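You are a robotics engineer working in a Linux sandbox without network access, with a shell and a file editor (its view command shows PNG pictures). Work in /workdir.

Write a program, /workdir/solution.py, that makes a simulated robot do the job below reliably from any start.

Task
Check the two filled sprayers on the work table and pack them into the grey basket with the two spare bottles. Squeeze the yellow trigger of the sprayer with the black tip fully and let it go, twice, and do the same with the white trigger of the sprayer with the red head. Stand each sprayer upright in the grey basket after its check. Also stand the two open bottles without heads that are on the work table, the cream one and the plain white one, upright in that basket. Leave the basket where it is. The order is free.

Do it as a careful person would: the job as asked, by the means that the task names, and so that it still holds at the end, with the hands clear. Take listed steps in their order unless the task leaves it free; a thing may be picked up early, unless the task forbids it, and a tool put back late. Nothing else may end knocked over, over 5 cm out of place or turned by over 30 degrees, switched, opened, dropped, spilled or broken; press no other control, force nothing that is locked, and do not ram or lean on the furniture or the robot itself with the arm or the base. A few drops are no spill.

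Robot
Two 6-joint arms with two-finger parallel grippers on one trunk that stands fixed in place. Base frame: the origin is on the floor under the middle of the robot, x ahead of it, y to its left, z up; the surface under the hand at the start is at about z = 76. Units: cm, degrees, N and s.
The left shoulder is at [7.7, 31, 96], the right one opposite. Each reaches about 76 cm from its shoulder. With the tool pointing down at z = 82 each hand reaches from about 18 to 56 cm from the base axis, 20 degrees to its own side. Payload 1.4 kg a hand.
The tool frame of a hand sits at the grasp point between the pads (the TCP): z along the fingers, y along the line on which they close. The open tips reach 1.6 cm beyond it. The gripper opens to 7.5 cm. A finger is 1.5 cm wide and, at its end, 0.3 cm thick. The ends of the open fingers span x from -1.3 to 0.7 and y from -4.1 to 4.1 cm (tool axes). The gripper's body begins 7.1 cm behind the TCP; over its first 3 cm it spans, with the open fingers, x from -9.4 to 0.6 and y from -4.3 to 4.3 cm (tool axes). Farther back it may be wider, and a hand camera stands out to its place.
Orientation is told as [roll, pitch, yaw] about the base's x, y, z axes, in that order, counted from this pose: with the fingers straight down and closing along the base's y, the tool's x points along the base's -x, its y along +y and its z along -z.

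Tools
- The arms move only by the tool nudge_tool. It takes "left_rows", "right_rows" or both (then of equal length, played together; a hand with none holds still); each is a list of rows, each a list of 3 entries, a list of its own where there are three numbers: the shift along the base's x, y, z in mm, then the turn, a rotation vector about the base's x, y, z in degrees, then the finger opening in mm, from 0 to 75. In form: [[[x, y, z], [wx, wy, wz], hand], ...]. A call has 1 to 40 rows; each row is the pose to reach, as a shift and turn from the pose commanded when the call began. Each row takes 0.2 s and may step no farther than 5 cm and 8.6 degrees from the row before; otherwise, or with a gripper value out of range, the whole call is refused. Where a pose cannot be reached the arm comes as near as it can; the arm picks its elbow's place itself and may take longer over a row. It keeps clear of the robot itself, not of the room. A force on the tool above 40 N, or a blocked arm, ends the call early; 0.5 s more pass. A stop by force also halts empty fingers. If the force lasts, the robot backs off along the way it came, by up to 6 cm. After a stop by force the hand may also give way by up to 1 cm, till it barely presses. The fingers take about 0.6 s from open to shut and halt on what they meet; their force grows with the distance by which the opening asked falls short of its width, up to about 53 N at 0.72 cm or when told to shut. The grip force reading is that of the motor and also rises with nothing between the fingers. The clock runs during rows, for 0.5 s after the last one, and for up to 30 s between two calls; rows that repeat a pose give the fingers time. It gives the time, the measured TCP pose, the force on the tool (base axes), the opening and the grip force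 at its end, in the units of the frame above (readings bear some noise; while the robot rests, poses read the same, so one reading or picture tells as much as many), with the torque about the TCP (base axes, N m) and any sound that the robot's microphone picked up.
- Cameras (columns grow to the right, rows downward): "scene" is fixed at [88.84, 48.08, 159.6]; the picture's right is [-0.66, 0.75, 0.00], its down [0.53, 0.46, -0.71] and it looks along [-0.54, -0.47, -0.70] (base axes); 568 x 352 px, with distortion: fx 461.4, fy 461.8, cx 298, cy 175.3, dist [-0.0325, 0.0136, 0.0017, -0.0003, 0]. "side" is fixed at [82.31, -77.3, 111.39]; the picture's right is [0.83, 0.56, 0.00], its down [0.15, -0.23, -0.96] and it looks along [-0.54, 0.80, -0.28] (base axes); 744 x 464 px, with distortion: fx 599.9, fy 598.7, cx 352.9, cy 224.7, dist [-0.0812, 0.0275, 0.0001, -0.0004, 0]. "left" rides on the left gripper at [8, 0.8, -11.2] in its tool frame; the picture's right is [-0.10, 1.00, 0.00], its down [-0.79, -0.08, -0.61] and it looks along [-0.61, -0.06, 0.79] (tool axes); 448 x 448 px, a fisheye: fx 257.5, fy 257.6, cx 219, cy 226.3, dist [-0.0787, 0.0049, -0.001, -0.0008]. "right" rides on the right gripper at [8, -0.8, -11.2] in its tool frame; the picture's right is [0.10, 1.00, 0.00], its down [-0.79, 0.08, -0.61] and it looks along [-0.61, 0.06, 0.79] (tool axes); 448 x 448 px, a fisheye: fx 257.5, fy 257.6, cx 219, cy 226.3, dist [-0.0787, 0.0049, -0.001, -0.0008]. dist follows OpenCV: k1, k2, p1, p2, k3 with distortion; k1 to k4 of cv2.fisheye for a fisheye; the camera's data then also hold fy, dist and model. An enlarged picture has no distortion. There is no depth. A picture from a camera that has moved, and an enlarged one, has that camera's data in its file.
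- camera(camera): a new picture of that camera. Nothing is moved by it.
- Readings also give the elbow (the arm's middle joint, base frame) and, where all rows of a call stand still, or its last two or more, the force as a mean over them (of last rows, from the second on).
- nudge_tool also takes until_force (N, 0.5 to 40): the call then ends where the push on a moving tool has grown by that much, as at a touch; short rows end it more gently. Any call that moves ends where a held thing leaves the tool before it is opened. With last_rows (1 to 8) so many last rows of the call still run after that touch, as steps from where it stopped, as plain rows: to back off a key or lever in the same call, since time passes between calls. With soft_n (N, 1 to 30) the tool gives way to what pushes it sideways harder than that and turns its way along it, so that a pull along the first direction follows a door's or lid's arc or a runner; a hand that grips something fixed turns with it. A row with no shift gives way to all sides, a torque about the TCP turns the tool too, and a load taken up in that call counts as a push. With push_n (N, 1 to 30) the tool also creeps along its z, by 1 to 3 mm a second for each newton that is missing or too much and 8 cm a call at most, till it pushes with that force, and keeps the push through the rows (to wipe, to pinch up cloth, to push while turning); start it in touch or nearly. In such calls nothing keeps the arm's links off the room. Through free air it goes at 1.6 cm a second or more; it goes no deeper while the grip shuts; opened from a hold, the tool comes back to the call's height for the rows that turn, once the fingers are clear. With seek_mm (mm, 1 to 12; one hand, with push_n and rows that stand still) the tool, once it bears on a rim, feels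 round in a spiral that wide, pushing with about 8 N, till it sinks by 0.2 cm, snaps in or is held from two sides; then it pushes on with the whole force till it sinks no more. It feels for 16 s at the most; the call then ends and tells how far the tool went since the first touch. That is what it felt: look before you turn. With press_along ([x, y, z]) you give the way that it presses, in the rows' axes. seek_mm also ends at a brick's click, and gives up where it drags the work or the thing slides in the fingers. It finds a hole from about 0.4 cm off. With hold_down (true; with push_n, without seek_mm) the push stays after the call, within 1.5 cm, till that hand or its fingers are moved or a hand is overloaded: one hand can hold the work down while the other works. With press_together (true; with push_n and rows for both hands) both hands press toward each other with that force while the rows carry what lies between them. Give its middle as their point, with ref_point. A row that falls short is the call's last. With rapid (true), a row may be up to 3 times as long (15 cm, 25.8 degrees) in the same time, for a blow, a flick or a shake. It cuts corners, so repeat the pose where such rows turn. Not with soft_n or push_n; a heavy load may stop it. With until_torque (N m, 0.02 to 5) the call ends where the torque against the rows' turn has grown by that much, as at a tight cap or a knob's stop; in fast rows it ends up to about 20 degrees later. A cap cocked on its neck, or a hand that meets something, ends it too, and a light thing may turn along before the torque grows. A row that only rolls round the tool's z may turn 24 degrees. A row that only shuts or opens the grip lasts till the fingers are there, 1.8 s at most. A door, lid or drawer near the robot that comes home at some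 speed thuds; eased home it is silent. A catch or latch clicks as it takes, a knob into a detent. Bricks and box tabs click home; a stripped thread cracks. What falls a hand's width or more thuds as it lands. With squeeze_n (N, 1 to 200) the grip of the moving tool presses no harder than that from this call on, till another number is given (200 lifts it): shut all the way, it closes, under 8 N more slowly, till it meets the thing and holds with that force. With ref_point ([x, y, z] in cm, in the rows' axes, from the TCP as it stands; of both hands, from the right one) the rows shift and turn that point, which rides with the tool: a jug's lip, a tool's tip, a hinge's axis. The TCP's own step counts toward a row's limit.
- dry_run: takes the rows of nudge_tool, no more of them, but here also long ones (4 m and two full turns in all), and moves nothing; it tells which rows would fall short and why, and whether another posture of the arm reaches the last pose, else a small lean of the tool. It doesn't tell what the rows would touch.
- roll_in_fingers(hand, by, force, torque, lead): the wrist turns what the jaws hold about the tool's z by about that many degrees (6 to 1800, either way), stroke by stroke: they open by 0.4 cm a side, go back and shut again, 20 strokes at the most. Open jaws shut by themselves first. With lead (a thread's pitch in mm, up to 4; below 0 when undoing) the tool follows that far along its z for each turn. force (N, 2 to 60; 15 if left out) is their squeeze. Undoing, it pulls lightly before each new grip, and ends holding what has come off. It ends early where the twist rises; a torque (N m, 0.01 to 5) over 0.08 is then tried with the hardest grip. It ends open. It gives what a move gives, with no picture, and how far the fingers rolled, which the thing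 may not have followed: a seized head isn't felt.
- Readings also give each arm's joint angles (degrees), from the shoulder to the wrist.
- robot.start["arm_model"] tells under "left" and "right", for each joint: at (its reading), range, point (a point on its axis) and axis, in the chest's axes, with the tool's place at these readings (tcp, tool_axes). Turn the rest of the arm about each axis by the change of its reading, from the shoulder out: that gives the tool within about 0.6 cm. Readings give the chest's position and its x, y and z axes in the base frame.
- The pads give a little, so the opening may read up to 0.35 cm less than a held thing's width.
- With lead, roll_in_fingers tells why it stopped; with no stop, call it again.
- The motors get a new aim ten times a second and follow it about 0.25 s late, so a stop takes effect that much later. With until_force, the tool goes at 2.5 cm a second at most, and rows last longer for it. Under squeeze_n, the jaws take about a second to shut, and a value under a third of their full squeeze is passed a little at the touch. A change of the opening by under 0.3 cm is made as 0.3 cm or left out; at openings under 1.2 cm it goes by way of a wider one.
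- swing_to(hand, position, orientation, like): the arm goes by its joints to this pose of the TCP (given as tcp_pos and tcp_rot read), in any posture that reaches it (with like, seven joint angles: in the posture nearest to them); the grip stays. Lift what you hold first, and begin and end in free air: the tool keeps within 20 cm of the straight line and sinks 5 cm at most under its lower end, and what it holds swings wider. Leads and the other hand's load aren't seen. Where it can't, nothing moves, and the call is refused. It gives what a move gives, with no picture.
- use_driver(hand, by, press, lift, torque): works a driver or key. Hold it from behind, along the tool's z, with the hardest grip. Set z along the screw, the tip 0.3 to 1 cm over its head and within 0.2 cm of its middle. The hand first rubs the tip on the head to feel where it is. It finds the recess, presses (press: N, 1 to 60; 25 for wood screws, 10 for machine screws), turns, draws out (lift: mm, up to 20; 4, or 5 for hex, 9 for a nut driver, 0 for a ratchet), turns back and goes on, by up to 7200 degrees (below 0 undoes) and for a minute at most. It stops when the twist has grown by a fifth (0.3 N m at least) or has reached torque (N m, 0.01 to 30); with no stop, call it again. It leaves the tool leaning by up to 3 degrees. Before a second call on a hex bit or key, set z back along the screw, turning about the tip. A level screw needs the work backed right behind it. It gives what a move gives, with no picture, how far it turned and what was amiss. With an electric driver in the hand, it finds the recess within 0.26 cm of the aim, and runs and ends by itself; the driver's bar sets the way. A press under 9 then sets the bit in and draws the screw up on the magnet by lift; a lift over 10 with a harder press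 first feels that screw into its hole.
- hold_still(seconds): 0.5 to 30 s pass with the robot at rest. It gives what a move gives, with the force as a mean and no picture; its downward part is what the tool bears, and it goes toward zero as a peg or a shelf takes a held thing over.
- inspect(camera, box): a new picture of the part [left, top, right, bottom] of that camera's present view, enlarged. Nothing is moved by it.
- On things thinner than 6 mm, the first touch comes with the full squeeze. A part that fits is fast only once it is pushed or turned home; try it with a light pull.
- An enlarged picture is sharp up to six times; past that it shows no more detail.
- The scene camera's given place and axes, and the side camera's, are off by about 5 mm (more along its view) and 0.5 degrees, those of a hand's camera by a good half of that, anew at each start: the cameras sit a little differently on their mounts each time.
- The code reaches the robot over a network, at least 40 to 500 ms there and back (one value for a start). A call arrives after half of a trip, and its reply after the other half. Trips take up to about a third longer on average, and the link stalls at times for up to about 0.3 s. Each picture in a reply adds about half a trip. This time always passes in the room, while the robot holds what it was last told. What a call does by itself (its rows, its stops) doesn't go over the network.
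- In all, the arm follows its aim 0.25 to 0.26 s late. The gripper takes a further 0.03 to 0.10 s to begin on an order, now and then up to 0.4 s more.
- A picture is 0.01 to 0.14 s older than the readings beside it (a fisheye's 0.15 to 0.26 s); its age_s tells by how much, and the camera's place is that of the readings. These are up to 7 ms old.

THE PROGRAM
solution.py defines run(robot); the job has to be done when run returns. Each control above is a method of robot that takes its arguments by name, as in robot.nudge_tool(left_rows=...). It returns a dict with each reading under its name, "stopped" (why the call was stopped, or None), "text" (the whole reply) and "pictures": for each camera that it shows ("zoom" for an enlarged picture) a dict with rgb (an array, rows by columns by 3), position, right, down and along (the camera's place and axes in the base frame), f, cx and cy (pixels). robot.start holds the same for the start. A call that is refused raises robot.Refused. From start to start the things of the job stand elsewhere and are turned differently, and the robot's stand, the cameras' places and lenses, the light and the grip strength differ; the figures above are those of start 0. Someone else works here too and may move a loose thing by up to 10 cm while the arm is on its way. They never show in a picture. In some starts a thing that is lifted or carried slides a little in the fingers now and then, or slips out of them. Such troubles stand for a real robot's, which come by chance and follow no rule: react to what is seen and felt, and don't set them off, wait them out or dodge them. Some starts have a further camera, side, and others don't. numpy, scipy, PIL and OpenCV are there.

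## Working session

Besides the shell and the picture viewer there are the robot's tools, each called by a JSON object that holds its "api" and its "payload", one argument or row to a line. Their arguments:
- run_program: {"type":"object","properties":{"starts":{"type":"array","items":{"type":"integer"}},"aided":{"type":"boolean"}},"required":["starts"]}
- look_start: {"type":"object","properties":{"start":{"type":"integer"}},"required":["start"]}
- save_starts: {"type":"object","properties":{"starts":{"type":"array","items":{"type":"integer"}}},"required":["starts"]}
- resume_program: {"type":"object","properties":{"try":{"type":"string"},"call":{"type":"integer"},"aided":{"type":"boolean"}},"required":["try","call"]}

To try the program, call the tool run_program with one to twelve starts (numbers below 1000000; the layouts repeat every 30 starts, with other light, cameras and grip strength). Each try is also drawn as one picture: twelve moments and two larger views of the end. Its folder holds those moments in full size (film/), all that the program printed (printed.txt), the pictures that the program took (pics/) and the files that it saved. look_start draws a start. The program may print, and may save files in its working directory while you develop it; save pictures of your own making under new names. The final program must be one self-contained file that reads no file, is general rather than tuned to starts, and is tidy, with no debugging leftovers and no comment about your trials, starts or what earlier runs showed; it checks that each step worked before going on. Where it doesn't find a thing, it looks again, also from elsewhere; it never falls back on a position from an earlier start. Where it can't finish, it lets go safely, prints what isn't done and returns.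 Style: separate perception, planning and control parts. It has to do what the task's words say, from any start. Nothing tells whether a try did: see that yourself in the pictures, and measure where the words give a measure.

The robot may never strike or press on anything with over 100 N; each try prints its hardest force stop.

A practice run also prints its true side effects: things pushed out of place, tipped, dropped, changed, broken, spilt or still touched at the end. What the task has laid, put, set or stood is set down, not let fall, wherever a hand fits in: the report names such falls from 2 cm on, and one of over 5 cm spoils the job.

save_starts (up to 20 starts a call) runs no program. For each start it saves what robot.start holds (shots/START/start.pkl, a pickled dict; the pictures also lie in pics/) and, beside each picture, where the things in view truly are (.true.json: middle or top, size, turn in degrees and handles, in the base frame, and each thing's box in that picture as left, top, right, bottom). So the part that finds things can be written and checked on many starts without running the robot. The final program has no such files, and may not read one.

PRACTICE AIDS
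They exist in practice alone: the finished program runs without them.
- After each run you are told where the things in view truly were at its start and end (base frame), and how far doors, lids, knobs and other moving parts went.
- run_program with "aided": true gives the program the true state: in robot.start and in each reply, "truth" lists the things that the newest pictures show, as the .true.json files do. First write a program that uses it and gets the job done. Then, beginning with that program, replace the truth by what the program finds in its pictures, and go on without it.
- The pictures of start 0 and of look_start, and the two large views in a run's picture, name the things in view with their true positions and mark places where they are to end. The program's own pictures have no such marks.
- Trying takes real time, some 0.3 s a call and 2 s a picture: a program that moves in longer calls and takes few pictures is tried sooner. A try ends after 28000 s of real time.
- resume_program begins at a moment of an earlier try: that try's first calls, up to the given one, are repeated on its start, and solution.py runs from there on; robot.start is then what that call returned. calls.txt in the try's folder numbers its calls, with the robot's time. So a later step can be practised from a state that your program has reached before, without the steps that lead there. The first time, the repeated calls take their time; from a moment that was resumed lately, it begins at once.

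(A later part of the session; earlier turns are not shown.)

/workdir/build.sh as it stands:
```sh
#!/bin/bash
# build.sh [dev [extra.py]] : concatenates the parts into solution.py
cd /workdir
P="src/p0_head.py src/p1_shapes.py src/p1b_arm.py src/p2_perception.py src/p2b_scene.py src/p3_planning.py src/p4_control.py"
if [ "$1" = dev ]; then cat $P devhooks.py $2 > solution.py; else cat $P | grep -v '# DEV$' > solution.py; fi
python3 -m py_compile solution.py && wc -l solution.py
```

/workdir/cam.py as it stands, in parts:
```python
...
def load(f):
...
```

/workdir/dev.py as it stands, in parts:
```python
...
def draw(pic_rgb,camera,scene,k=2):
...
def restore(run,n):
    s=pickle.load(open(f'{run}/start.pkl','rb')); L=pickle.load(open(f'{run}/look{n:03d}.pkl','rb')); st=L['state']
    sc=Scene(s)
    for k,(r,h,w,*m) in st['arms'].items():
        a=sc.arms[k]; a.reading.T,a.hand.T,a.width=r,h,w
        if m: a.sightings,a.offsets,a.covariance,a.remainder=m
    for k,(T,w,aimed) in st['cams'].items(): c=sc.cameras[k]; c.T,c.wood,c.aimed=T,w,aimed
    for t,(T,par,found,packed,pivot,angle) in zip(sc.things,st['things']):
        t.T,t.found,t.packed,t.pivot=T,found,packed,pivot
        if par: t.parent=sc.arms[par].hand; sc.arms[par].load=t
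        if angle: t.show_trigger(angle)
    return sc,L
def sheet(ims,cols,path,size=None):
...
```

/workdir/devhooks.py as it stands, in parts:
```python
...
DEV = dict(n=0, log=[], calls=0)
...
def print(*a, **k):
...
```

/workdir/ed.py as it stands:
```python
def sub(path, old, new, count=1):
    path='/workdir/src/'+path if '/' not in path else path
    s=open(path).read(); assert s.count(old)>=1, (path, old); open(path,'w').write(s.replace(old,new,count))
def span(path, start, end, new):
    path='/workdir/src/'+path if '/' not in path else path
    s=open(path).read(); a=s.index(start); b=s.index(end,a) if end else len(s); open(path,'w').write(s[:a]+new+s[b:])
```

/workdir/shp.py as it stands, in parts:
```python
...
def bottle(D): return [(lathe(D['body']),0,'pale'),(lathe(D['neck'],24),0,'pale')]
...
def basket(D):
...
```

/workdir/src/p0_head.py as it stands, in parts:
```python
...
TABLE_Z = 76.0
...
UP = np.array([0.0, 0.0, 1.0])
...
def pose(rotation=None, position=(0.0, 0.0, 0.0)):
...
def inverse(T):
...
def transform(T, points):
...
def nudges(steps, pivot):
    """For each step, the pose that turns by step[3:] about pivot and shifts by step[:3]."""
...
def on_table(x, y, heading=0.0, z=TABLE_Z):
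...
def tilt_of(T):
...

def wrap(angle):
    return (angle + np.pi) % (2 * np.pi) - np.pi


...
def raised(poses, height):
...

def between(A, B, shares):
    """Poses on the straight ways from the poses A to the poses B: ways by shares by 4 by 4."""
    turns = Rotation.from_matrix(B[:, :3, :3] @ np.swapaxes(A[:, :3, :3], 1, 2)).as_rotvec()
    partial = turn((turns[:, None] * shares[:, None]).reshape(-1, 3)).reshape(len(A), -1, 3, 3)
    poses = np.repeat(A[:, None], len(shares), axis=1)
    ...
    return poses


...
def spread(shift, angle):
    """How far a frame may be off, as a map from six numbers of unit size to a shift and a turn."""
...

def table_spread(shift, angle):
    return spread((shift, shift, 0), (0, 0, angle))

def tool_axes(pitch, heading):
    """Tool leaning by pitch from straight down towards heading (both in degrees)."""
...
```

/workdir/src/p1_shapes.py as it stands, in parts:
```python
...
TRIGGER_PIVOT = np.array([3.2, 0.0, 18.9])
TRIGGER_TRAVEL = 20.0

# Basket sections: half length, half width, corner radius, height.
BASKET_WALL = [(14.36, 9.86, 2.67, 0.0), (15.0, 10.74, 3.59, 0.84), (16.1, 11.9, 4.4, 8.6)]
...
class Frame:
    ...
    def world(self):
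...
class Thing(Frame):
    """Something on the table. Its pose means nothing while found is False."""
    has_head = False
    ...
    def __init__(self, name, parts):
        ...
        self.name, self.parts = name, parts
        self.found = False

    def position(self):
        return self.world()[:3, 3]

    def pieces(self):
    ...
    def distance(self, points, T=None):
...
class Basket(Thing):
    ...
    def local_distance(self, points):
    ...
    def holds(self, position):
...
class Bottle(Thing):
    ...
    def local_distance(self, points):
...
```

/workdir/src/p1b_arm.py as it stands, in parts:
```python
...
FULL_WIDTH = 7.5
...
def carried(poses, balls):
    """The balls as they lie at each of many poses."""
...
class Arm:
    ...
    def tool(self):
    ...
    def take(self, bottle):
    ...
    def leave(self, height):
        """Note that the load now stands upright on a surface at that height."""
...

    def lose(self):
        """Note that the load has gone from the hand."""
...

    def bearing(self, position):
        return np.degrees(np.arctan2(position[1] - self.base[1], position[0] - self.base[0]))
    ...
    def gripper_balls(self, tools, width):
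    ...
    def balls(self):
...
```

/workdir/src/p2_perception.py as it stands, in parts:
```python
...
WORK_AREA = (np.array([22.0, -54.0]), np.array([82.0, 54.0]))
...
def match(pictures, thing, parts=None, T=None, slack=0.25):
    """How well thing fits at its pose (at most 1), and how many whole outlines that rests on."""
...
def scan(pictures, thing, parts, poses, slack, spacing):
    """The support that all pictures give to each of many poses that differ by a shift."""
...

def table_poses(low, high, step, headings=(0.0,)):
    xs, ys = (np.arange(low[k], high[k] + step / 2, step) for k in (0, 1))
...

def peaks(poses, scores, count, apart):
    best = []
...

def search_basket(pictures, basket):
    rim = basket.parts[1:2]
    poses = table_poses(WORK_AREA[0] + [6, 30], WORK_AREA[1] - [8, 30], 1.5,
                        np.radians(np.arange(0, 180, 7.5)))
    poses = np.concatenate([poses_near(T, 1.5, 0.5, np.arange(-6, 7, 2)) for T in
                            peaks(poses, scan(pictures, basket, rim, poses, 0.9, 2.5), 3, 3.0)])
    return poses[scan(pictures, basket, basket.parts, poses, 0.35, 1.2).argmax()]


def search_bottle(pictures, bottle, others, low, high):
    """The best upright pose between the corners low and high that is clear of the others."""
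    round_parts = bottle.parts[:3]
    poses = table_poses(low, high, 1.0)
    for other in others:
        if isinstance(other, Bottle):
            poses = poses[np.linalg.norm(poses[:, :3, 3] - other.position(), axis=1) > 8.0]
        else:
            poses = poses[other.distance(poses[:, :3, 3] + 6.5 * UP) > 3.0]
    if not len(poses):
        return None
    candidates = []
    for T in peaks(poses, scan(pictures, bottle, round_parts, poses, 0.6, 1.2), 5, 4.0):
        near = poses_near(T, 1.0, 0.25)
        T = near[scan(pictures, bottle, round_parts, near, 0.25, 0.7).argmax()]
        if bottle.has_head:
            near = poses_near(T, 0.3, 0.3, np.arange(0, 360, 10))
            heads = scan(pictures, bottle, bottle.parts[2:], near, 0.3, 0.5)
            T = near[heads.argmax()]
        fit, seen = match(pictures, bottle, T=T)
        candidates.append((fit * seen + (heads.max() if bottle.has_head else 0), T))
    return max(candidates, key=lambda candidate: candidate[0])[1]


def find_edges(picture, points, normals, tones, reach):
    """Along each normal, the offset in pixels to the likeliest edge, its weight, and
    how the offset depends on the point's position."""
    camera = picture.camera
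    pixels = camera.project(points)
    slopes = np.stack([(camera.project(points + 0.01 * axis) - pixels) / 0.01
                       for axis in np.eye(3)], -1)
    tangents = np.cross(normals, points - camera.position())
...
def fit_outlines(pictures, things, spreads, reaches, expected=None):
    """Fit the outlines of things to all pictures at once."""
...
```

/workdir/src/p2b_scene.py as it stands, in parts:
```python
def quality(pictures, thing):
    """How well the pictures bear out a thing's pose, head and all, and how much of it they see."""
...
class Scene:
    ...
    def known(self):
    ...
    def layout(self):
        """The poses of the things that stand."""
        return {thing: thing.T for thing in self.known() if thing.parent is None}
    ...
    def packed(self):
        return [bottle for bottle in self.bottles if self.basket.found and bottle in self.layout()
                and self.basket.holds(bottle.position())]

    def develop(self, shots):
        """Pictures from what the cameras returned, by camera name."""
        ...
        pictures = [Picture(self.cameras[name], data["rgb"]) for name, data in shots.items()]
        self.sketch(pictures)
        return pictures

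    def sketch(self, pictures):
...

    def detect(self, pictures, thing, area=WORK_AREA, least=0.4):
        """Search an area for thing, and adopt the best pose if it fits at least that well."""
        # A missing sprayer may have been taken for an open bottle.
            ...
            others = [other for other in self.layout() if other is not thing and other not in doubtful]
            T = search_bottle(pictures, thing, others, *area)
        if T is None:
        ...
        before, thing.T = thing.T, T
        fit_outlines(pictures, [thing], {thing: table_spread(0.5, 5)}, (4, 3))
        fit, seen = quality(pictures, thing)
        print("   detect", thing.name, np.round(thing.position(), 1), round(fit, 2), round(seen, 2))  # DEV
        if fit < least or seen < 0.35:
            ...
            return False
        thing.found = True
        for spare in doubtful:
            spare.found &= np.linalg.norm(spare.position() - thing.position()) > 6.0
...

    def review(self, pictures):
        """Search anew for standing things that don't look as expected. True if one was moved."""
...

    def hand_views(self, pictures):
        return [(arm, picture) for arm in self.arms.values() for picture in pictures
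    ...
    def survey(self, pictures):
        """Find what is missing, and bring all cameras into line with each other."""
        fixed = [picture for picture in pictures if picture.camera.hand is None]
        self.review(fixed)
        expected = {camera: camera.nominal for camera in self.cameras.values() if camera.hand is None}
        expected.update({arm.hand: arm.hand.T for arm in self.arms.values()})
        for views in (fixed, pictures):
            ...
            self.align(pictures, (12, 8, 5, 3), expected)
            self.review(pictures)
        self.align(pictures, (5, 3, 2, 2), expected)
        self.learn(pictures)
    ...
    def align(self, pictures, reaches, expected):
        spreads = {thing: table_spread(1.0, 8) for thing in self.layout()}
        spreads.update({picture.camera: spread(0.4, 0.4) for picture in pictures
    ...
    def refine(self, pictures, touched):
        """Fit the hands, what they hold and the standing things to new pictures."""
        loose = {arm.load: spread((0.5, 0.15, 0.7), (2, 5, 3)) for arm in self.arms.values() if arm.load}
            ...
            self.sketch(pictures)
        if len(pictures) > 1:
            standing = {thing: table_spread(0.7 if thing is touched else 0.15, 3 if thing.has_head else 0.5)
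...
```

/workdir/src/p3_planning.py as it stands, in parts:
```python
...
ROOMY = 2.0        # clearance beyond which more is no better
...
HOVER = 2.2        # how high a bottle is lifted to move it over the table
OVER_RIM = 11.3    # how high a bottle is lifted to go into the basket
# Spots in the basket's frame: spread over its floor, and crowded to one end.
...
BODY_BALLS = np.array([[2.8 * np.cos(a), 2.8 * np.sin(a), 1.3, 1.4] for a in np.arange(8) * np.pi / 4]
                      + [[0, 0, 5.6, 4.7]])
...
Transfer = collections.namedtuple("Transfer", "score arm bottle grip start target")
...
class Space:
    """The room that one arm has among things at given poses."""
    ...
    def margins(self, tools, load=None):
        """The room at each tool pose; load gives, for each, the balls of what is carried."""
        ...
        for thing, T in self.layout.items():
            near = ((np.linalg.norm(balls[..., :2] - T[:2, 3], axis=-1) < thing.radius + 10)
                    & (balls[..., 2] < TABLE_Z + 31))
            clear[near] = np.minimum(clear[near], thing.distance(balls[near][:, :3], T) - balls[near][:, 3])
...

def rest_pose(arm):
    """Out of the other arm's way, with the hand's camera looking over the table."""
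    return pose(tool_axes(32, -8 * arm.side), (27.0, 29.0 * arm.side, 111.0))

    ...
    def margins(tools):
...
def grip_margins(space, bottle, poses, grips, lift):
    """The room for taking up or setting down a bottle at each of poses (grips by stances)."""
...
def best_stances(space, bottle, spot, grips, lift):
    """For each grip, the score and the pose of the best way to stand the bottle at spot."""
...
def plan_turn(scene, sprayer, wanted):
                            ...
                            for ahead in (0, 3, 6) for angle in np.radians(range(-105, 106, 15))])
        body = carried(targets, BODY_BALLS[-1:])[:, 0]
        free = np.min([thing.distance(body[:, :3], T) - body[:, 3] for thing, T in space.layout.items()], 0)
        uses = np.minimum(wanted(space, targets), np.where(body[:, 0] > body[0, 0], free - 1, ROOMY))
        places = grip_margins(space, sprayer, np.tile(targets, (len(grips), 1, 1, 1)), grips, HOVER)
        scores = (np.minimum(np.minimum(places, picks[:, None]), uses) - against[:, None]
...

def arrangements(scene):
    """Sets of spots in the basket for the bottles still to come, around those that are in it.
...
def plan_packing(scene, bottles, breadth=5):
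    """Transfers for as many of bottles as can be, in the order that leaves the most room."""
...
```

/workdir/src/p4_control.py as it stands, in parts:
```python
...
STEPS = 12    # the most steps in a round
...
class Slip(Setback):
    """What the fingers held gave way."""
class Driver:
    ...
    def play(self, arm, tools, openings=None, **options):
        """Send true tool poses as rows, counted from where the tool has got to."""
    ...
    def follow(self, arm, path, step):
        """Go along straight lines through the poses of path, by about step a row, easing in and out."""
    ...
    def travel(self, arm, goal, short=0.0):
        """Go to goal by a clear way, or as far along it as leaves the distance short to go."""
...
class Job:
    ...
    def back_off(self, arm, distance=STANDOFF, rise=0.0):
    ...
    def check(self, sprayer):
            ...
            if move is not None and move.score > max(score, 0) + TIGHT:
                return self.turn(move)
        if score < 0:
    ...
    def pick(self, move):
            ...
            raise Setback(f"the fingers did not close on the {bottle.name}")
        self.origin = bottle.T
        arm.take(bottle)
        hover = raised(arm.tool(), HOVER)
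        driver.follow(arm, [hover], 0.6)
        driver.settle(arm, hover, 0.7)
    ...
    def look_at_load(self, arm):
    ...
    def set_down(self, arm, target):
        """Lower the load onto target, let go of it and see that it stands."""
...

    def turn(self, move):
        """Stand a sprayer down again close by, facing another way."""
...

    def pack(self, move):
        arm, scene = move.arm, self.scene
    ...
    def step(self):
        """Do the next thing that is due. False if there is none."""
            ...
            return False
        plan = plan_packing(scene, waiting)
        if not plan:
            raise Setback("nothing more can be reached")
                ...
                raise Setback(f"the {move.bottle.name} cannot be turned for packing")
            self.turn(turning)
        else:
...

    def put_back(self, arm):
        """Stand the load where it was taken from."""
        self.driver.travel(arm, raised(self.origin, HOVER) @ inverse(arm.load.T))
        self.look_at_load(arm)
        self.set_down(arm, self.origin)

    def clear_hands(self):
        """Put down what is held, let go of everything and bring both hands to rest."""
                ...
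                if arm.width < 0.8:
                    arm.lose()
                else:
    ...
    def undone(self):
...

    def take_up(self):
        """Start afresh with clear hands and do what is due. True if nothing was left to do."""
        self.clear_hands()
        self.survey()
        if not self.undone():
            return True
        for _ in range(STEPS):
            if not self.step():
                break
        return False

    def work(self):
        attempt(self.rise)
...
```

```bash
cd /workdir && python3 - <<'E'
from ed import *
# geometry
sub('p0_head.py','''def wrap(angle):
    return (angle + np.pi) % (2 * np.pi) - np.pi
''','''def upright(T):
    return T[2, 2] > 0.7
''')
sub('p0_head.py','''def between(A, B''','''def turned(T, angles, axis=UP):
    """T turned on its spot about an axis by each of angles (degrees)."""
    poses = np.tile(T, (len(angles), 1, 1))
    poses[:, :3, :3] = turn(np.radians(angles)[:, None] * axis) @ T[:3, :3]
    return poses


def between(A, B''')
span('p0_head.py','def table_spread(','def tool_axes','')
# shapes
sub('p1_shapes.py','''TRIGGER_TRAVEL = 20.0
''','''TRIGGER_TRAVEL = 20.0
ON_SIDE = pose(turn([0, np.radians(84.5), 0]), (0, 0, 3.97))   # a bottle on its tapered side
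''')
sub('p1_shapes.py','''    """Something on the table. Its pose means nothing while found is False."""''','''    """Something on the table. While found is False, its pose is only where it was last seen."""''')
sub('p1_shapes.py','''        self.found = False

    def position(self):
        return self.world()[:3, 3]
''','''        self.found = self.seen_before = False

    def position(self):
        return self.world()[:3, 3]

    def leeway(self, shift, angle):
        """How far it may be off while it rests on the table; lying down, it may also have rolled."""
        to_own = self.T[:3, :3].T
        sigma = block_diag(to_own, to_own) @ spread((shift, shift, 0), (0, 0, angle))
        sigma[5, 3] = 0.0 if upright(self.T) else np.radians(angle)
        return sigma
''')
span('p1b_arm.py','    def lose(self)','    def bearing','')
# perception
span('p2_perception.py','def table_poses(','def peaks(','''def table_poses(rests, low, high, step):
    """Each of the poses rests, moved to each point of a grid between the corners low and high."""
    xs, ys = (np.arange(low[k], high[k] + step / 2, step) for k in (0, 1))
    spots = np.stack(np.meshgrid(xs, ys), -1).reshape(-1, 2)
    poses = np.repeat(rests, len(spots), axis=0)
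    poses[:, :2, 3] = np.tile(spots, (len(rests), 1))
    return poses


def poses_near(rests, reach, step):
    return table_poses(rests, rests[0, :2, 3] - reach, rests[0, :2, 3] + reach, step)


''')
span('p2_perception.py','def search_basket(','def find_edges(','''def search_basket(pictures, basket):
    rim = basket.parts[1:2]
    poses = table_poses(turned(on_table(0, 0), np.arange(0, 180, 7.5)),
                        WORK_AREA[0] + [6, 30], WORK_AREA[1] - [8, 30], 1.5)
    poses = np.concatenate([poses_near(turned(T, range(-6, 7, 2)), 1.5, 0.5) for T in
                            peaks(poses, scan(pictures, basket, rim, poses, 0.9, 2.5), 3, 3.0)])
    return poses[scan(pictures, basket, basket.parts, poses, 0.35, 1.2).argmax()]


def possible_poses(bottle):
    """Where to search for a bottle. One that has gone missing may also have fallen over."""
    if bottle.found:
        return poses_near(bottle.T[None], 13, 1.0)
    poses = table_poses([on_table(0, 0)], *WORK_AREA, 1.0)
    if bottle.seen_before:
        fallen = turned(on_table(*bottle.position()[:2]) @ ON_SIDE, range(0, 360, 12))
        poses = np.concatenate([poses, poses_near(fallen, 24, 1.5)])
    return poses


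def search_bottle(pictures, bottle, others):
    """The bottle's likeliest pose that is clear of the others."""
    round_parts = bottle.parts[:3]
    poses = possible_poses(bottle)
    for other in others:
        poses = poses[other.distance(poses[:, :3, 3] + 6.5 * poses[:, :3, 2]) > 3.2]
    if not len(poses):
        return None
    candidates = []
    for T in peaks(poses, scan(pictures, bottle, round_parts, poses, 0.6, 1.2), 5, 4.0):
        near = poses_near(turned(T, [0] if upright(T) else range(-9, 10, 3)), 1.25, 0.25)
        T = near[scan(pictures, bottle, round_parts, near, 0.25, 0.7).argmax()]
        if bottle.has_head:
            near = poses_near(turned(T, range(0, 360, 10), T[:3, 2]), 0.3, 0.3)
            heads = scan(pictures, bottle, bottle.parts[2:], near, 0.3, 0.5)
            T = near[heads.argmax()]
        fit, seen = match(pictures, bottle, T=T)
        candidates.append((fit * seen + (heads.max() if bottle.has_head else 0), T))
    return max(candidates, key=lambda candidate: candidate[0])[1]


''')
sub('p2b_scene.py','''    def detect(self, pictures, thing, area=WORK_AREA, least=0.4):
        """Search an area for thing,''','''    def detect(self, pictures, thing, least=0.4):
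        """Search for thing,''')
sub('p2b_scene.py','search_bottle(pictures, thing, others, *area)','search_bottle(pictures, thing, others)')
sub('p2b_scene.py','{thing: table_spread(0.5, 5)}','{thing: thing.leeway(0.5, 5)}')
sub('p2b_scene.py','''        thing.found = True
''','''        thing.found = thing.seen_before = True
''')
sub('p2b_scene.py','round(fit, 2), round(seen, 2))  # DEV','round(fit, 2), round(seen, 2), "" if upright(thing.T) else "LYING")  # DEV')
span('p2b_scene.py','    def review(','    def hand_views','''    def review(self, pictures, gone_below):
        """Search anew for resting things that don't look as expected. True if one was moved."""
        moved = False
        for thing in self.layout():
            fit, seen = quality(pictures, thing)
            print(f" {fit:.2f}/{seen:.1f}", end="")  # DEV
            if seen > 0.3 and fit < 0.55:
                if self.detect(pictures, thing, max(0.4, fit + (0.1 if seen > 1.2 else 0.25))):
                    moved = True
                elif fit < gone_below and seen > 0.8:
                    thing.found = False
        print()  # DEV
        return moved

''')
sub('p2b_scene.py','''        self.review(fixed)
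        expected =''','''        self.review(fixed, 0.35)
        expected =''')
sub('p2b_scene.py','''            self.review(pictures)
        self.align(pictures, (5''','''            self.review(pictures, 0.35)
        self.align(pictures, (5''')
sub('p2b_scene.py','''        self.review(fixed)
        self.refine(pictures, touched)
        if fixed and self.review(pictures):''','''        self.review(fixed, 0.1)
        self.refine(pictures, touched)
        if fixed and self.review(pictures, 0.1):''')
sub('p2b_scene.py','{thing: table_spread(1.0, 8) for','{thing: thing.leeway(1.0, 8) for')
span('p2b_scene.py','        if len(pictures) > 1:','        self.sketch(pictures)\n\n    def update','''        for thing in self.layout():
            shift = 0.7 if thing is touched else 0.15
            if len(pictures) > 1:
                loose[thing] = thing.leeway(shift, 3 if thing.has_head or not upright(thing.T) else 0.5)
            elif np.linalg.norm((thing.position() - pictures[0].camera.position())[:2]) < 22:
                loose[thing] = thing.leeway(shift, 0.3)
        fit_outlines(pictures, self.known(), loose, (9, 6, 4, 3, 3), expected)
''')
sub('p2b_scene.py','''                and self.basket.holds(bottle.position())]''','''                and upright(bottle.T) and self.basket.holds(bottle.position())]''')
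sub('p2b_scene.py','"""The poses of the things that stand."""','"""The poses of the things that rest on the table."""')
sub('p2b_scene.py','what they hold and the standing things','what they hold and the resting things')
# planning
sub('p3_planning.py','''OVER_RIM = 11.3 ''','''SWING_UP = 12.0    # how high a lying bottle is lifted to swing it upright
OVER_RIM = 11.3 ''')
sub('p3_planning.py','''            near = ((np.linalg.norm(balls[..., :2] - T[:2, 3], axis=-1) < thing.radius + 10)
''','''            middle = transform(T, 10 * UP)
            near = ((np.linalg.norm(balls[..., :2] - middle[:2], axis=-1) < thing.radius + 12)
''')
sub('p3_planning.py','''

def rest_pose(arm):''','''
    def floor_room(self, spots):
        """The gap that the body of a bottle standing at each of spots leaves to the things."""
        *centre, radius = BODY_BALLS[-1]
        return np.min([thing.distance(spots + centre, T) - radius for thing, T in self.layout.items()]
                      + [np.full(len(spots), np.inf)], axis=0)


def rest_pose(arm):''')
sub('p3_planning.py','''        body = carried(targets, BODY_BALLS[-1:])[:, 0]
        free = np.min([thing.distance(body[:, :3], T) - body[:, 3] for thing, T in space.layout.items()], 0)
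        uses = np.minimum(wanted(space, targets), np.where(body[:, 0] > body[0, 0], free - 1, ROOMY))
''','''        spots = targets[:, :3, 3]
        free = np.where(spots[:, 0] > spots[0, 0], space.floor_room(spots) - 1, ROOMY)
        uses = np.minimum(wanted(space, targets), free)
''')
sub('p3_planning.py','''def arrangements(scene):''','''def plan_standing(space, bottle, point, grip):
    """The score and pose of the best way to stand a bottle at point or further in from the edges."""
    spots = np.array([[point[0] + ahead, point[1] - np.copysign(inward, point[1]), TABLE_Z]
                      for ahead in range(0, 17, 4) for inward in range(0, 13, 4)])
    options = []
    for spot, free in zip(spots, space.floor_room(spots)):
        scores, targets = best_stances(space, bottle, spot, grip[None], HOVER)
        options.append((min(scores[0], free) - 0.02 * np.linalg.norm(spot - spots[0]), targets[0]))
    return max(options, key=lambda option: option[0])


def plan_raise(scene, bottle):
    """The best transfer that takes a lying bottle from above, by its neck, and stands it close by."""
    down = -bottle.T[2, :3]
    options = []
    for arm, pitch in itertools.product(scene.arms.values(), (70, 76, 82, 88)):
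        grip = pose(tool_axes(pitch, np.degrees(np.arctan2(down[1], down[0]))), (0, 0, 11.8))
        space = Space(scene, arm, scene.layout(), bottle)
        hand = arm.gripper_balls(grip[None], FULL_WIDTH)[0]
        beside_head = (bottle.local_distance(hand[:, :3]) - hand[:, 3]).min() + 1.0
        pick = grip_margins(space, bottle, bottle.T[None, None], grip[None], SWING_UP)[0, 0]
        place, target = plan_standing(space, bottle, transform(bottle.T, 4 * UP), grip)
        options.append(Transfer(min(beside_head, pick, place), arm, bottle, grip, bottle.T, target))
    return max(options, key=lambda option: option.score)


def arrangements(scene):''')
# control
sub('p4_control.py','''        self.origin = bottle.T
        arm.take(bottle)
        hover = raised(arm.tool(), HOVER)
''','''        self.origin = transform(bottle.T, 4 * UP)
        hover = raised(arm.tool(), HOVER if upright(bottle.T) else SWING_UP)
        arm.take(bottle)
''')
span('p4_control.py','    def turn(self, move):','    def pack(','''    def stand(self, arm, target):
        """Carry the load to a target on the table and set it down there."""
        self.driver.travel(arm, raised(target, HOVER) @ inverse(arm.load.T))
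        self.look_at_load(arm)
        self.set_down(arm, target)

    def shift(self, move):
        """Stand a bottle anew close to where it is."""
        self.pick(move)
        self.stand(move.arm, move.target)

''')
sub('p4_control.py','return self.turn(move)','return self.shift(move)')
sub('p4_control.py','self.turn(turning)','self.shift(turning)')
sub('p4_control.py','''        plan = plan_packing(scene, waiting)
''','''        for move in (plan_raise(scene, bottle) for bottle in waiting if not upright(bottle.T)):
            print("RAISE", move.bottle.name, move.arm.name, round(move.score, 1), np.round(move.target[:2, 3]))  # DEV
            if move.score > 0:
                self.shift(move)
                return True
        plan = plan_packing(scene, [bottle for bottle in waiting if upright(bottle.T)])
''')
span('p4_control.py','    def put_back(','    def clear_hands','''    def put_back(self, arm):
        """Stand the load where it was taken from, or close by."""
        space = Space(self.scene, arm, self.scene.layout())
        self.stand(arm, plan_standing(space, arm.load, self.origin, inverse(arm.load.T))[1])

''')
sub('p4_control.py','arm.lose()','arm.leave(TABLE_Z)')
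span('p4_control.py','    def take_up(','    def work(','''    def take_up(self):
        """Start afresh with clear hands and do what is due. True if there was nothing to do."""
        self.clear_hands()
        self.survey()
        steps = 0
        while steps < STEPS and self.step():
            steps += 1
        return steps == 0

''')
E
grep -n "wrap(\|table_spread" src/*.py; ./build.sh dev
sed -i 's/t.T,t.found,t.packed,t.pivot=T,found,packed,pivot/t.T,t.found,t.packed,t.pivot=T,found,packed,pivot; t.seen_before=found or T[0,3]>1/' dev.py
cat > t12.py <<'E'
from dev import *
d,n=sys.argv[1],int(sys.argv[2])
sc,L=restore(d,n); t0=time.time()
P=sc.develop(L['shots']); sc.survey(P); print(time.time()-t0)
for b in sc.bottles:
    if b.found and not upright(b.T):
        print(b.name,transform(b.T,(0,0,7.75)),b.T[:3,0]); t0=time.time(); m=plan_raise(sc,b); print(m.score,m.arm.name,180-tilt_of(m.grip),m.target[:3,3],time.time()-t0)
print([(t['centre'],t['tilt']) for t in L['truth'] if t['name']=='spray bottle'])
sheet([draw(p.rgb,p.camera,sc) for p in P],4,'v/a.jpg',(600,450))
E
python3 t12.py runs/016_start5000 14
```

```text
1923 solution.py
 0.68/1.9 0.80/2.0 0.89/1.9 0.88/1.5
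   detect sprayer with the red head [ 39.2 -32.4  80. ] 0.86 1.23 LYING
 0.68/3.8 0.67/2.5 0.79/3.5 0.85/3.2 0.88/3.3
 0.68/3.8 0.66/2.5 0.79/3.5 0.85/3.2 0.88/3.3
   agree l 0.78 step [-0.1  0.  -0.   0.5 -0.6 -0. ]
   agree r 0.73 step [ 0.1 -0.   0.1 -0.3 -0.1 -0.1]
3.998204231262207
sprayer with the red head [ 39.94 -39.89  80.72] [-0.31 -0.12 -0.94]
1.3611357417821863 right 82.0 [ 39.58 -36.17  76.  ] 0.4455080032348633
[([37.0, 27.0, 83.7], 0), ([39.9, -40.6, 80.6], 85), ([48.2, -27.1, 83.7], 0), ([58.2, 22.7, 83.7], 0)]
```

```bash
cd /workdir && cat > e22.py <<'E'


# fault injection: the first bottle of the chosen kind is tipped over by the hand
import zlib
FAULT = dict(done=False)
class Stop(Exception): pass
_pack = Job.pack
def faulty_pack(self, move):
    rng = np.random.default_rng(zlib.crc32(self.driver.robot.start["pictures"]["scene"]["rgb"].tobytes()))
    if FAULT["done"] or (move.bottle.has_head != KIND(rng)):
        return _pack(self, move)
    FAULT["done"] = True
    self.pick(move)
    arm, b, d = move.arm, move.bottle, self.driver
    space = Space(self.scene, arm, self.scene.layout())
    for a in rng.permutation(np.arange(0, 360, 15)):
        u = np.array([np.cos(np.radians(a)), np.sin(np.radians(a)), 0])
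        foot = np.r_[b.position()[:2], TABLE_Z]
        pts = np.array([foot + u * k + 4.5 * UP for k in range(4, 27, 3)])
        if min(t.distance(pts, T).min() for t, T in space.layout.items()) < 5.5 or pts[3, 0] < 34 or abs(pts[3, 1]) > 41: continue
        edge = b.position() + 3.7 * u
        tools = np.array([raised(nudges(np.r_[0, 0, 0, np.cross(UP, u) * np.radians(k)][None], edge)[0] @ arm.tool(), -1.2) for k in (15, 30, 48)])
        if space.margins(tools).min() > 0.3: break
    else:
        builtins.print("no direction"); return self.put_back(arm)
    builtins.print("TIP", b.name, arm.name, a)
    d.follow(arm, tools[1:], 1.2)
    d.play(arm, [arm.tool()] * 5, [7.5] * 5)
    arm.leave(TABLE_Z)
    self.back_off(arm, 6, 3)
    raise Slip("injected")
Job.pack = faulty_pack
_shift = Job.shift
def shift(self, move):
    lying = not upright(move.start)
    _shift(self, move)
    if lying and STOP: raise Stop()
Job.shift = shift
def run(robot):
    job = Job(robot)
    try: job.work()
    except Stop: return builtins.print("raised")
    builtins.print(job.undone())
KIND = lambda rng: rng.random() < 0.7
STOP = True
E
./build.sh dev e22.py
```

```text
1968 solution.py
```

{"api": "run_program", "payload": {
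  "starts": [40020,40021,40022,40023],
  "aided": true
}}

```text
start 40020: the program ran to its end; ended at 436 s after 282 calls; force stops 0; side effects: none; picture: runs/028_start40020/film.png
truly, at the start (base frame, cm): black-tipped spray head trigger middle [37.0, 25.4, 92.4], turned to -0.0 degrees (shut 0.0, open 20.0); spray bottle middle [37.0, 22.0, 83.7], turned -90.0 degrees; grey basket top [57.1, -1.6, 76.3], turned 16.0 degrees; red spray head trigger middle [37.0, -35.5, 92.4], turned to -0.0 degrees (shut 0.0, open 20.0); spray bottle middle [37.0, -32.0, 83.7], turned 90.0 degrees; spray bottle middle [50.1, -26.2, 83.7], turned -88.0 degrees; spray bottle middle [53.5, 31.3, 83.7], turned -11.0 degrees; black-tipped spray head middle [37.0, 22.4, 86.8], turned -90.0 degrees; red spray head middle [37.0, -32.4, 86.8], turned 90.0 degrees; black-tipped spray head nozzle middle [37.0, 26.9, 96.3], turned to 90.0 degrees (shut 0.0, open 90.0); red spray head nozzle middle [37.0, -36.9, 96.3], turned to 90.0 degrees (shut 0.0, open 90.0); basket middle [57.1, -1.6, 81.3], turned 16.0 degrees
truly, at the end (base frame, cm): black-tipped spray head trigger middle [56.3, 4.3, 92.7], turned to -0.0 degrees (shut 0.0, open 20.0); spray bottle middle [53.4, 2.4, 84.0], turned -145.0 degrees; grey basket top [57.1, -1.6, 76.3], turned 16.0 degrees; red spray head trigger middle [52.8, -7.1, 92.7], turned to -0.0 degrees (shut 0.0, open 20.0); spray bottle middle [49.8, -8.6, 84.0], turned -153.0 degrees; spray bottle middle [61.7, -5.2, 84.0], turned -38.0 degrees; spray bottle middle [64.8, 5.0, 84.0], turned -35.0 degrees; red spray head middle [50.1, -8.4, 87.1], turned -153.0 degrees; red spray head nozzle middle [54.1, -6.4, 96.6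], turned to 90.0 degrees (shut 0.0, open 90.0); black-tipped spray head nozzle middle [57.4, 5.1, 96.6], turned to 90.0 degrees (shut 0.0, open 90.0); black-tipped spray head middle [53.7, 2.6, 87.1], turned -145.0 degrees
truly, parts that move: black-tipped spray head trigger turns from 0 (shut) to 20 (open) degrees: -0 at the start, -0 to 20 on the way, -0 at the end; red spray head trigger turns from 0 (shut) to 20 (open) degrees: -0 at the start, -0 to 20 on the way, -0 at the end; black-tipped spray head nozzle turns from 0 (shut) to 90 (open) degrees: 90 at the start, 90 to 90 on the way, 90 at the end; red spray head nozzle turns from 0 (shut) to 90 (open) degrees: 90 at the start, 90 to 90 on the way, 90 at the end; seedling turns from -85 (shut) to 85 (open) degrees: 0 at the start, 0 to 0 on the way, 0 at the end; seedling turns from -85 (shut) to 85 (open) degrees: 0 at the start, 0 to 0 on the way, 0 at the end; seedling turns from -85 (shut) to 85 (open) degrees: 0 at the start, 0 to 0 on the way, 0 at the end
no direction
[]

start 40021: the program ran to its end; ended at 426 s after 273 calls; force stops 0; side effects: none; picture: runs/028_start40021/film.png
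truly, at the start (base frame, cm): black-tipped spray head trigger middle [37.0, 35.5, 92.4], turned to -0.0 degrees (shut 0.0, open 20.0); spray bottle middle [37.0, 32.0, 83.7], turned -90.0 degrees; grey basket top [42.0, 0.5, 76.3], turned -168.0 degrees; red spray head trigger middle [37.0, -25.5, 92.4], turned to -0.0 degrees (shut 0.0, open 20.0); spray bottle middle [37.0, -22.0, 83.7], turned 90.0 degrees; spray bottle middle [52.0, -21.0, 83.7], turned -90.0 degrees; spray bottle middle [66.8, 34.4, 83.7], turned 173.0 degrees; red spray head middle [37.0, -22.4, 86.8], turned 90.0 degrees; black-tipped spray head middle [37.0, 32.4, 86.8], turned -90.0 degrees; black-tipped spray head nozzle middle [37.0, 36.9, 96.3], turned to 90.0 degrees (shut 0.0, open 90.0); red spray head nozzle middle [37.0, -26.9, 96.3], turned to 90.0 degrees (shut 0.0, open 90.0); basket middle [42.0, 0.5, 81.3], turned -168.0 degrees
truly, at the end (base frame, cm): black-tipped spray head trigger middle [34.9, 0.8, 92.7], turned to -0.0 degrees (shut 0.0, open 20.0); spray bottle middle [32.5, 3.3, 84.0], turned 134.0 degrees; grey basket top [42.0, 0.5, 76.3], turned -168.0 degrees; red spray head trigger middle [47.8, 3.6, 92.7], turned to -0.0 degrees (shut 0.0, open 20.0); spray bottle middle [44.9, 5.5, 84.0], turned 147.0 degrees; spray bottle middle [40.5, -4.6, 84.0], turned -64.0 degrees; spray bottle middle [51.8, -2.5, 84.0], turned 132.0 degrees; black-tipped spray head middle [32.7, 3.0, 87.1], turned 134.0 degrees; black-tipped spray head nozzle middle [35.9, -0.2, 96.6], turned to 90.0 degrees (shut 0.0, open 90.0); red spray head middle [45.2, 5.3, 87.1], turned 147.0 degrees; red spray head nozzle middle [49.0, 2.8, 96.6], turned to 90.0 degrees (shut 0.0, open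 90.0)
truly, parts that move: black-tipped spray head trigger turns from 0 (shut) to 20 (open) degrees: -0 at the start, -0 to 20 on the way, -0 at the end; red spray head trigger turns from 0 (shut) to 20 (open) degrees: -0 at the start, -0 to 20 on the way, -0 at the end; black-tipped spray head nozzle turns from 0 (shut) to 90 (open) degrees: 90 at the start, 90 to 90 on the way, 90 at the end; red spray head nozzle turns from 0 (shut) to 90 (open) degrees: 90 at the start, 90 to 90 on the way, 90 at the end
no direction
[]

start 40022: the program ran to its end; ended at 622 s after 336 calls; force stops 0; side effects: none; picture: runs/028_start40022/film.png
truly, at the start (base frame, cm): black-tipped spray head trigger middle [32.0, 35.4, 92.4], turned to -0.0 degrees (shut 0.0, open 20.0); spray bottle middle [32.0, 32.0, 83.7], turned -90.0 degrees; grey basket top [35.4, 1.8, 76.3], turned 83.0 degrees; red spray head trigger middle [32.0, -25.5, 92.4], turned to -0.0 degrees (shut 0.0, open 20.0); spray bottle middle [32.0, -22.0, 83.7], turned 90.0 degrees; spray bottle middle [49.1, -23.4, 83.7], turned -5.0 degrees; spray bottle middle [52.9, 40.5, 83.7], turned 109.0 degrees; black-tipped spray head middle [32.0, 32.4, 86.8], turned -90.0 degrees; black-tipped spray head nozzle middle [32.0, 36.9, 96.3], turned to 90.0 degrees (shut 0.0, open 90.0); red spray head middle [32.0, -22.4, 86.8], turned 90.0 degrees; basket middle [35.4, 1.8, 81.3], turned 83.0 degrees; red spray head nozzle middle [32.0, -26.9, 96.3], turned to 90.0 degrees (shut 0.0, open 90.0)
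truly, at the end (base frame, cm): black-tipped spray head trigger middle [44.8, 8.0, 92.7], turned to -0.0 degrees (shut 0.0, open 20.0); spray bottle middle [41.7, 9.7, 84.0], turned 151.0 degrees; grey basket top [35.8, 1.6, 76.3], turned 83.0 degrees; red spray head trigger middle [35.2, -25.5, 92.4], turned to -0.0 degrees (shut 0.0, open 20.0); spray bottle middle [35.3, -22.1, 83.7], turned 88.0 degrees; spray bottle middle [36.3, -8.0, 84.0], turned 8.0 degrees; spray bottle middle [41.4, -0.5, 84.0], turned 52.0 degrees; red spray head nozzle middle [35.1, -27.0, 96.3], turned to 90.0 degrees (shut 0.0, open 90.0); red spray head middle [35.3, -22.5, 86.8], turned 88.0 degrees; black-tipped spray head middle [42.1, 9.5, 87.1], turned 151.0 degrees; black-tipped spray head nozzle middle [46.0, 7.3, 96.6], turned to 90.0 degrees (shut 0.0, open 90.0); basket middle [35.8, 1.6, 81.3], turned 83.0 degrees
truly, parts that move: black-tipped spray head trigger turns from 0 (shut) to 20 (open) degrees: -0 at the start, -0 to 20 on the way, -0 at the end; red spray head trigger turns from 0 (shut) to 20 (open) degrees: -0 at the start, -0 to -0 on the way, -0 at the end; black-tipped spray head nozzle turns from 0 (shut) to 90 (open) degrees: 90 at the start, 90 to 90 on the way, 90 at the end; red spray head nozzle turns from 0 (shut) to 90 (open) degrees: 90 at the start, 90 to 90 on the way, 90 at the end; seedling turns from -85 (shut) to 85 (open) degrees: 0 at the start, 0 to 0 on the way, 0 at the end; seedling turns from -85 (shut) to 85 (open) degrees: 0 at the start, 0 to 0 on the way, 0 at the end; seedling turns from -85 (shut) to 85 (open) degrees: 0 at the start, 0 to 0 on the way, 0 at the end; seedling turns from -85 (shut) to 85 (open) degrees: 0 at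 the start, 0 to 0 on the way, 0 at the end
no direction
Setback: the left arm did not get where it was sent.
Setback: the left arm did not get where it was sent.
Setback: nothing more can be reached.
Setback: nothing more can be reached.
Setback: nothing more can be reached.
Setback: nothing more can be reached.
Setback: nothing more can be reached.
Setback: nothing more can be reached.
Setback: nothing more can be reached.
Setback: nothing more can be reached.
['the sprayer with the red head is not checked', 'the sprayer with the red head is not in the basket', 'the second open bottle is not in the basket']

start 40023: the program ran to its end; ended at 438 s after 284 calls; force stops 0; side effects: none; picture: runs/028_start40023/film.png
truly, at the start (base frame, cm): black-tipped spray head trigger middle [37.0, 30.4, 92.4], turned to -0.0 degrees (shut 0.0, open 20.0); spray bottle middle [37.0, 27.0, 83.7], turned -90.0 degrees; grey basket top [55.0, -1.3, 76.3], turned -150.0 degrees; red spray head trigger middle [37.0, -30.5, 92.4], turned to -0.0 degrees (shut 0.0, open 20.0); spray bottle middle [37.0, -27.0, 83.7], turned 90.0 degrees; spray bottle middle [48.8, -30.5, 83.7], turned 4.0 degrees; spray bottle middle [54.2, 27.6, 83.7], turned -92.0 degrees; black-tipped spray head middle [37.0, 27.3, 86.8], turned -90.0 degrees; black-tipped spray head nozzle middle [37.0, 31.8, 96.3], turned to 90.0 degrees (shut 0.0, open 90.0); red spray head middle [37.0, -27.4, 86.8], turned 90.0 degrees; red spray head nozzle middle [37.0, -31.9, 96.3], turned to 90.0 degrees (shut 0.0, open 90.0); basket middle [55.0, -1.3, 81.3], turned -150.0 degrees
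truly, at the end (base frame, cm): black-tipped spray head trigger middle [53.4, 3.9, 92.7], turned to -0.0 degrees (shut 0.0, open 20.0); spray bottle middle [50.6, 1.9, 84.0], turned -145.0 degrees; grey basket top [55.0, -1.3, 76.3], turned -150.0 degrees; red spray head trigger middle [63.5, -6.0, 92.7], turned to -0.0 degrees (shut 0.0, open 20.0); spray bottle middle [60.6, -4.2, 84.0], turned 149.0 degrees; spray bottle middle [50.0, -9.7, 84.0], turned 26.0 degrees; spray bottle middle [60.8, 7.4, 84.0], turned -82.0 degrees; black-tipped spray head nozzle middle [54.5, 4.7, 96.6], turned to 90.0 degrees (shut 0.0, open 90.0); black-tipped spray head middle [50.9, 2.1, 87.1], turned -145.0 degrees
truly, parts that move: black-tipped spray head trigger turns from 0 (shut) to 20 (open) degrees: -0 at the start, -0 to 20 on the way, -0 at the end; red spray head trigger turns from 0 (shut) to 20 (open) degrees: -0 at the start, -0 to 20 on the way, -0 at the end; black-tipped spray head nozzle turns from 0 (shut) to 90 (open) degrees: 90 at the start, 90 to 90 on the way, 90 at the end; red spray head nozzle turns from 0 (shut) to 90 (open) degrees: 90 at the start, 90 to 90 on the way, 90 at the end
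no direction
[]
```

```bash
cd /workdir; ls runs | tail -8; python3 sm.py runs/028_start40022 | cut -c1-250 | head -20; grep -n "Setback" runs/028_start40022/dev.txt | head -3
```

```text
024_start18008
024_start19021
024_start20033
024_start5000
028_start40020
028_start40021
028_start40022
028_start40023
== runs/028_start40022
PICK first left 1.9 p25 g3.4
PICK first left 1.9 p25 g3.51
PICK second right 1.9 p15 g3.53
PICK red right 1.4 p30n g1.82
PICK black left 1.5 p10 g1.92
CHECK black left 1.6 sq4.77/20.0/52.8/1 sq4.77/20.0/52.6/1
PICK black left 1.7 p40 g1.82
Setback: the left arm did not get where it was sent.
Setback: the left arm did not get where it was sent.
 050:tip e0.7 t21/22 !! ["left hand out of reach, approached as far as the arm can: row 1 (row 1: the arm can't
PICK black left 1.9 p40 g1.82
Setback: nothing more can be reached.
Setback: nothing more can be reached.
Setback: nothing more can be reached.
Setback: nothing more can be reached.
Setback: nothing more can be reached.
Setback: nothing more can be reached.
Setback: nothing more can be reached.
Setback: nothing more can be reached.
360:Setback: the left arm did not get where it was sent.
361:Setback: the left arm did not get where it was sent.
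466:Setback: nothing more can be reached.
```

```bash
cd /workdir && sed -n 325,420p runs/028_start40022/dev.txt | grep -v "^ [-0-9]" | grep -v "^$" | cut -c1-220; sed -n 1,3p runs/028_start40022/calls.txt | cut -c1-200
```

```text
   agree l 0.77 step [ 0.  -0.  -0.2 -0.4  0.5 -0.3]
  look045 c218 y basket[0.5, -0.3, -0.0] lack tip[0.6, -0.2, -0.0] n bottle[0.6, -0.6, 0.3]
   agree l 0.85 step [ 0.1 -0.2  0.1 -0.1 -0.6  0.1]
  look046 c222 y basket[0.5, -0.4, -0.0] lack tip[0.6, -0.2, -0.0] n bottle[0.6, -0.6, 0.3]
   settle 5.02r 0.40 0.24 sag [-0.3 -0.6 -1.4]
   agree l 0.86 step [ 0.  -0.  -0.1 -0.5  0.1 -0.7]
  look047 c225 y basket[0.5, -0.4, -0.0] lack tip[0.6, -0.2, -0.0] n bottle[0.6, -0.6, 0.3]
   gripped 1.82 41.3
   settle 1.23r 0.25 sag [ 0.5 -0.2 -0.2]
   agree l 0.00 step [-0.1  0.1  0.   0.1  0.  -0.4]
  look048 c231 y basket[0.5, -0.4, -0.0] lack tip[0.6, -0.3, 0.0] tilt 1/1 n bottle[0.6, -0.6, 0.3]
   load 1.82 [ 7.100e-01 -1.000e-02  1.816e+01] 140 z 78.11 q [0.86 0.79]
   agree l 0.78 step [ 0.4 -0.1  0.   0.  -0.1  0.1]
  look049 c237 y basket[0.5, -0.3, -0.0] lack tip[0.4, -0.3, 0.0] tilt 0/0 n bottle[0.5, -0.5, 0.3]
   load 1.82 [ 0.83 -0.06 18.09] 141 z 87.23 q [0.69 0.79]
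PLACE [-8.9 -4.8  0.3]
   settle 0.82 0.16 sag [ 0.7 -1.1  0.4]
Setback: the left arm did not get where it was sent.
Setback: the left arm did not get where it was sent.
   agree l 0.53 step [ 0.   0.  -0.   0.2 -0.3  0.2]
  look050 c247 lack tip[0.6, -0.3, -0.1] tilt 21/22 n bottle[0.5, -0.5, 0.3]
   load 1.82 [ 0.85 -0.02 17.79] 118 z 80.66 q [0.92 0.65]
   settle 0.78r 0.51 0.58r 0.33 0.10 sag [ 1.3 -0.3  1.1]
   lower 1.08 -> 0.28 [ 1.  -0.4  0.4]
   lower 0.28 -> 0.24 [ 0.6 -0.6 -0.3]
   agree l 0.50 step [ 0.1 -0.  -0.   0.   0.1 -0.2]
  look051 c257 lack tip[0.6, -0.3, 0.0] tilt 1/1 n bottle[0.6, -0.6, 0.3]
   load 1.82 [ 0.65  0.03 17.84] 117 z 76.14 q [0.85 0.64]
   !! ["left hand out of reach, approached as far as the arm can: row 1 (row 1: the arm can't take that pose from this posture; short by 0.0 cm and 4.0 degrees)"]
   agree l 0.64 step [ 0.1 -0.  -0.   0.  -0.5  0.1]
  look052 c262 lack tip[0.5, -0.3, 0.0] n bottle[0.6, -0.6, 0.3]
   agree l 0.67 step [-0.   0.   0.  -0.1 -0.2  0.1]
   agree r 0.75 step [ 0.1 -0.   0.  -0.3 -0.3  0.2]
  look053 c268 lack tip[0.5, -0.4, -0.0]
PICK sprayer with the black tip left 1.9 pitch 140 [ 0.8  0.  18.4]
   agree l 0.67 step [-0.  -0.1  0.   0.1  0.1  0.2]
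  look054 c272 lack tip[0.5, -0.4, -0.0] n bottle[0.3, -0.4, 0.3]
   agree l 0.66 step [ 0.1 -0.   0.   0.  -0.3 -0.1]
  look055 c276 lack tip[0.5, -0.4, -0.0] n bottle[0.4, -0.4, 0.3]
   settle 5.10r 0.17 sag [-0.3 -0.5 -2. ]
   agree l 0.64 step [-0.   0.1 -0.1 -0.2  0.2 -0.2]
  look056 c278 lack tip[0.5, -0.4, -0.0] n bottle[0.4, -0.4, 0.3]
   gripped 1.82 42.9
   settle 2.16r 0.45 sag [ 1.3 -0.3  0.2]
1 2.5 s nudge_tool
2 5.5 s nudge_tool
3 8.0 s nudge_tool
```

View /workdir/runs/028_start40022/look050.jpg

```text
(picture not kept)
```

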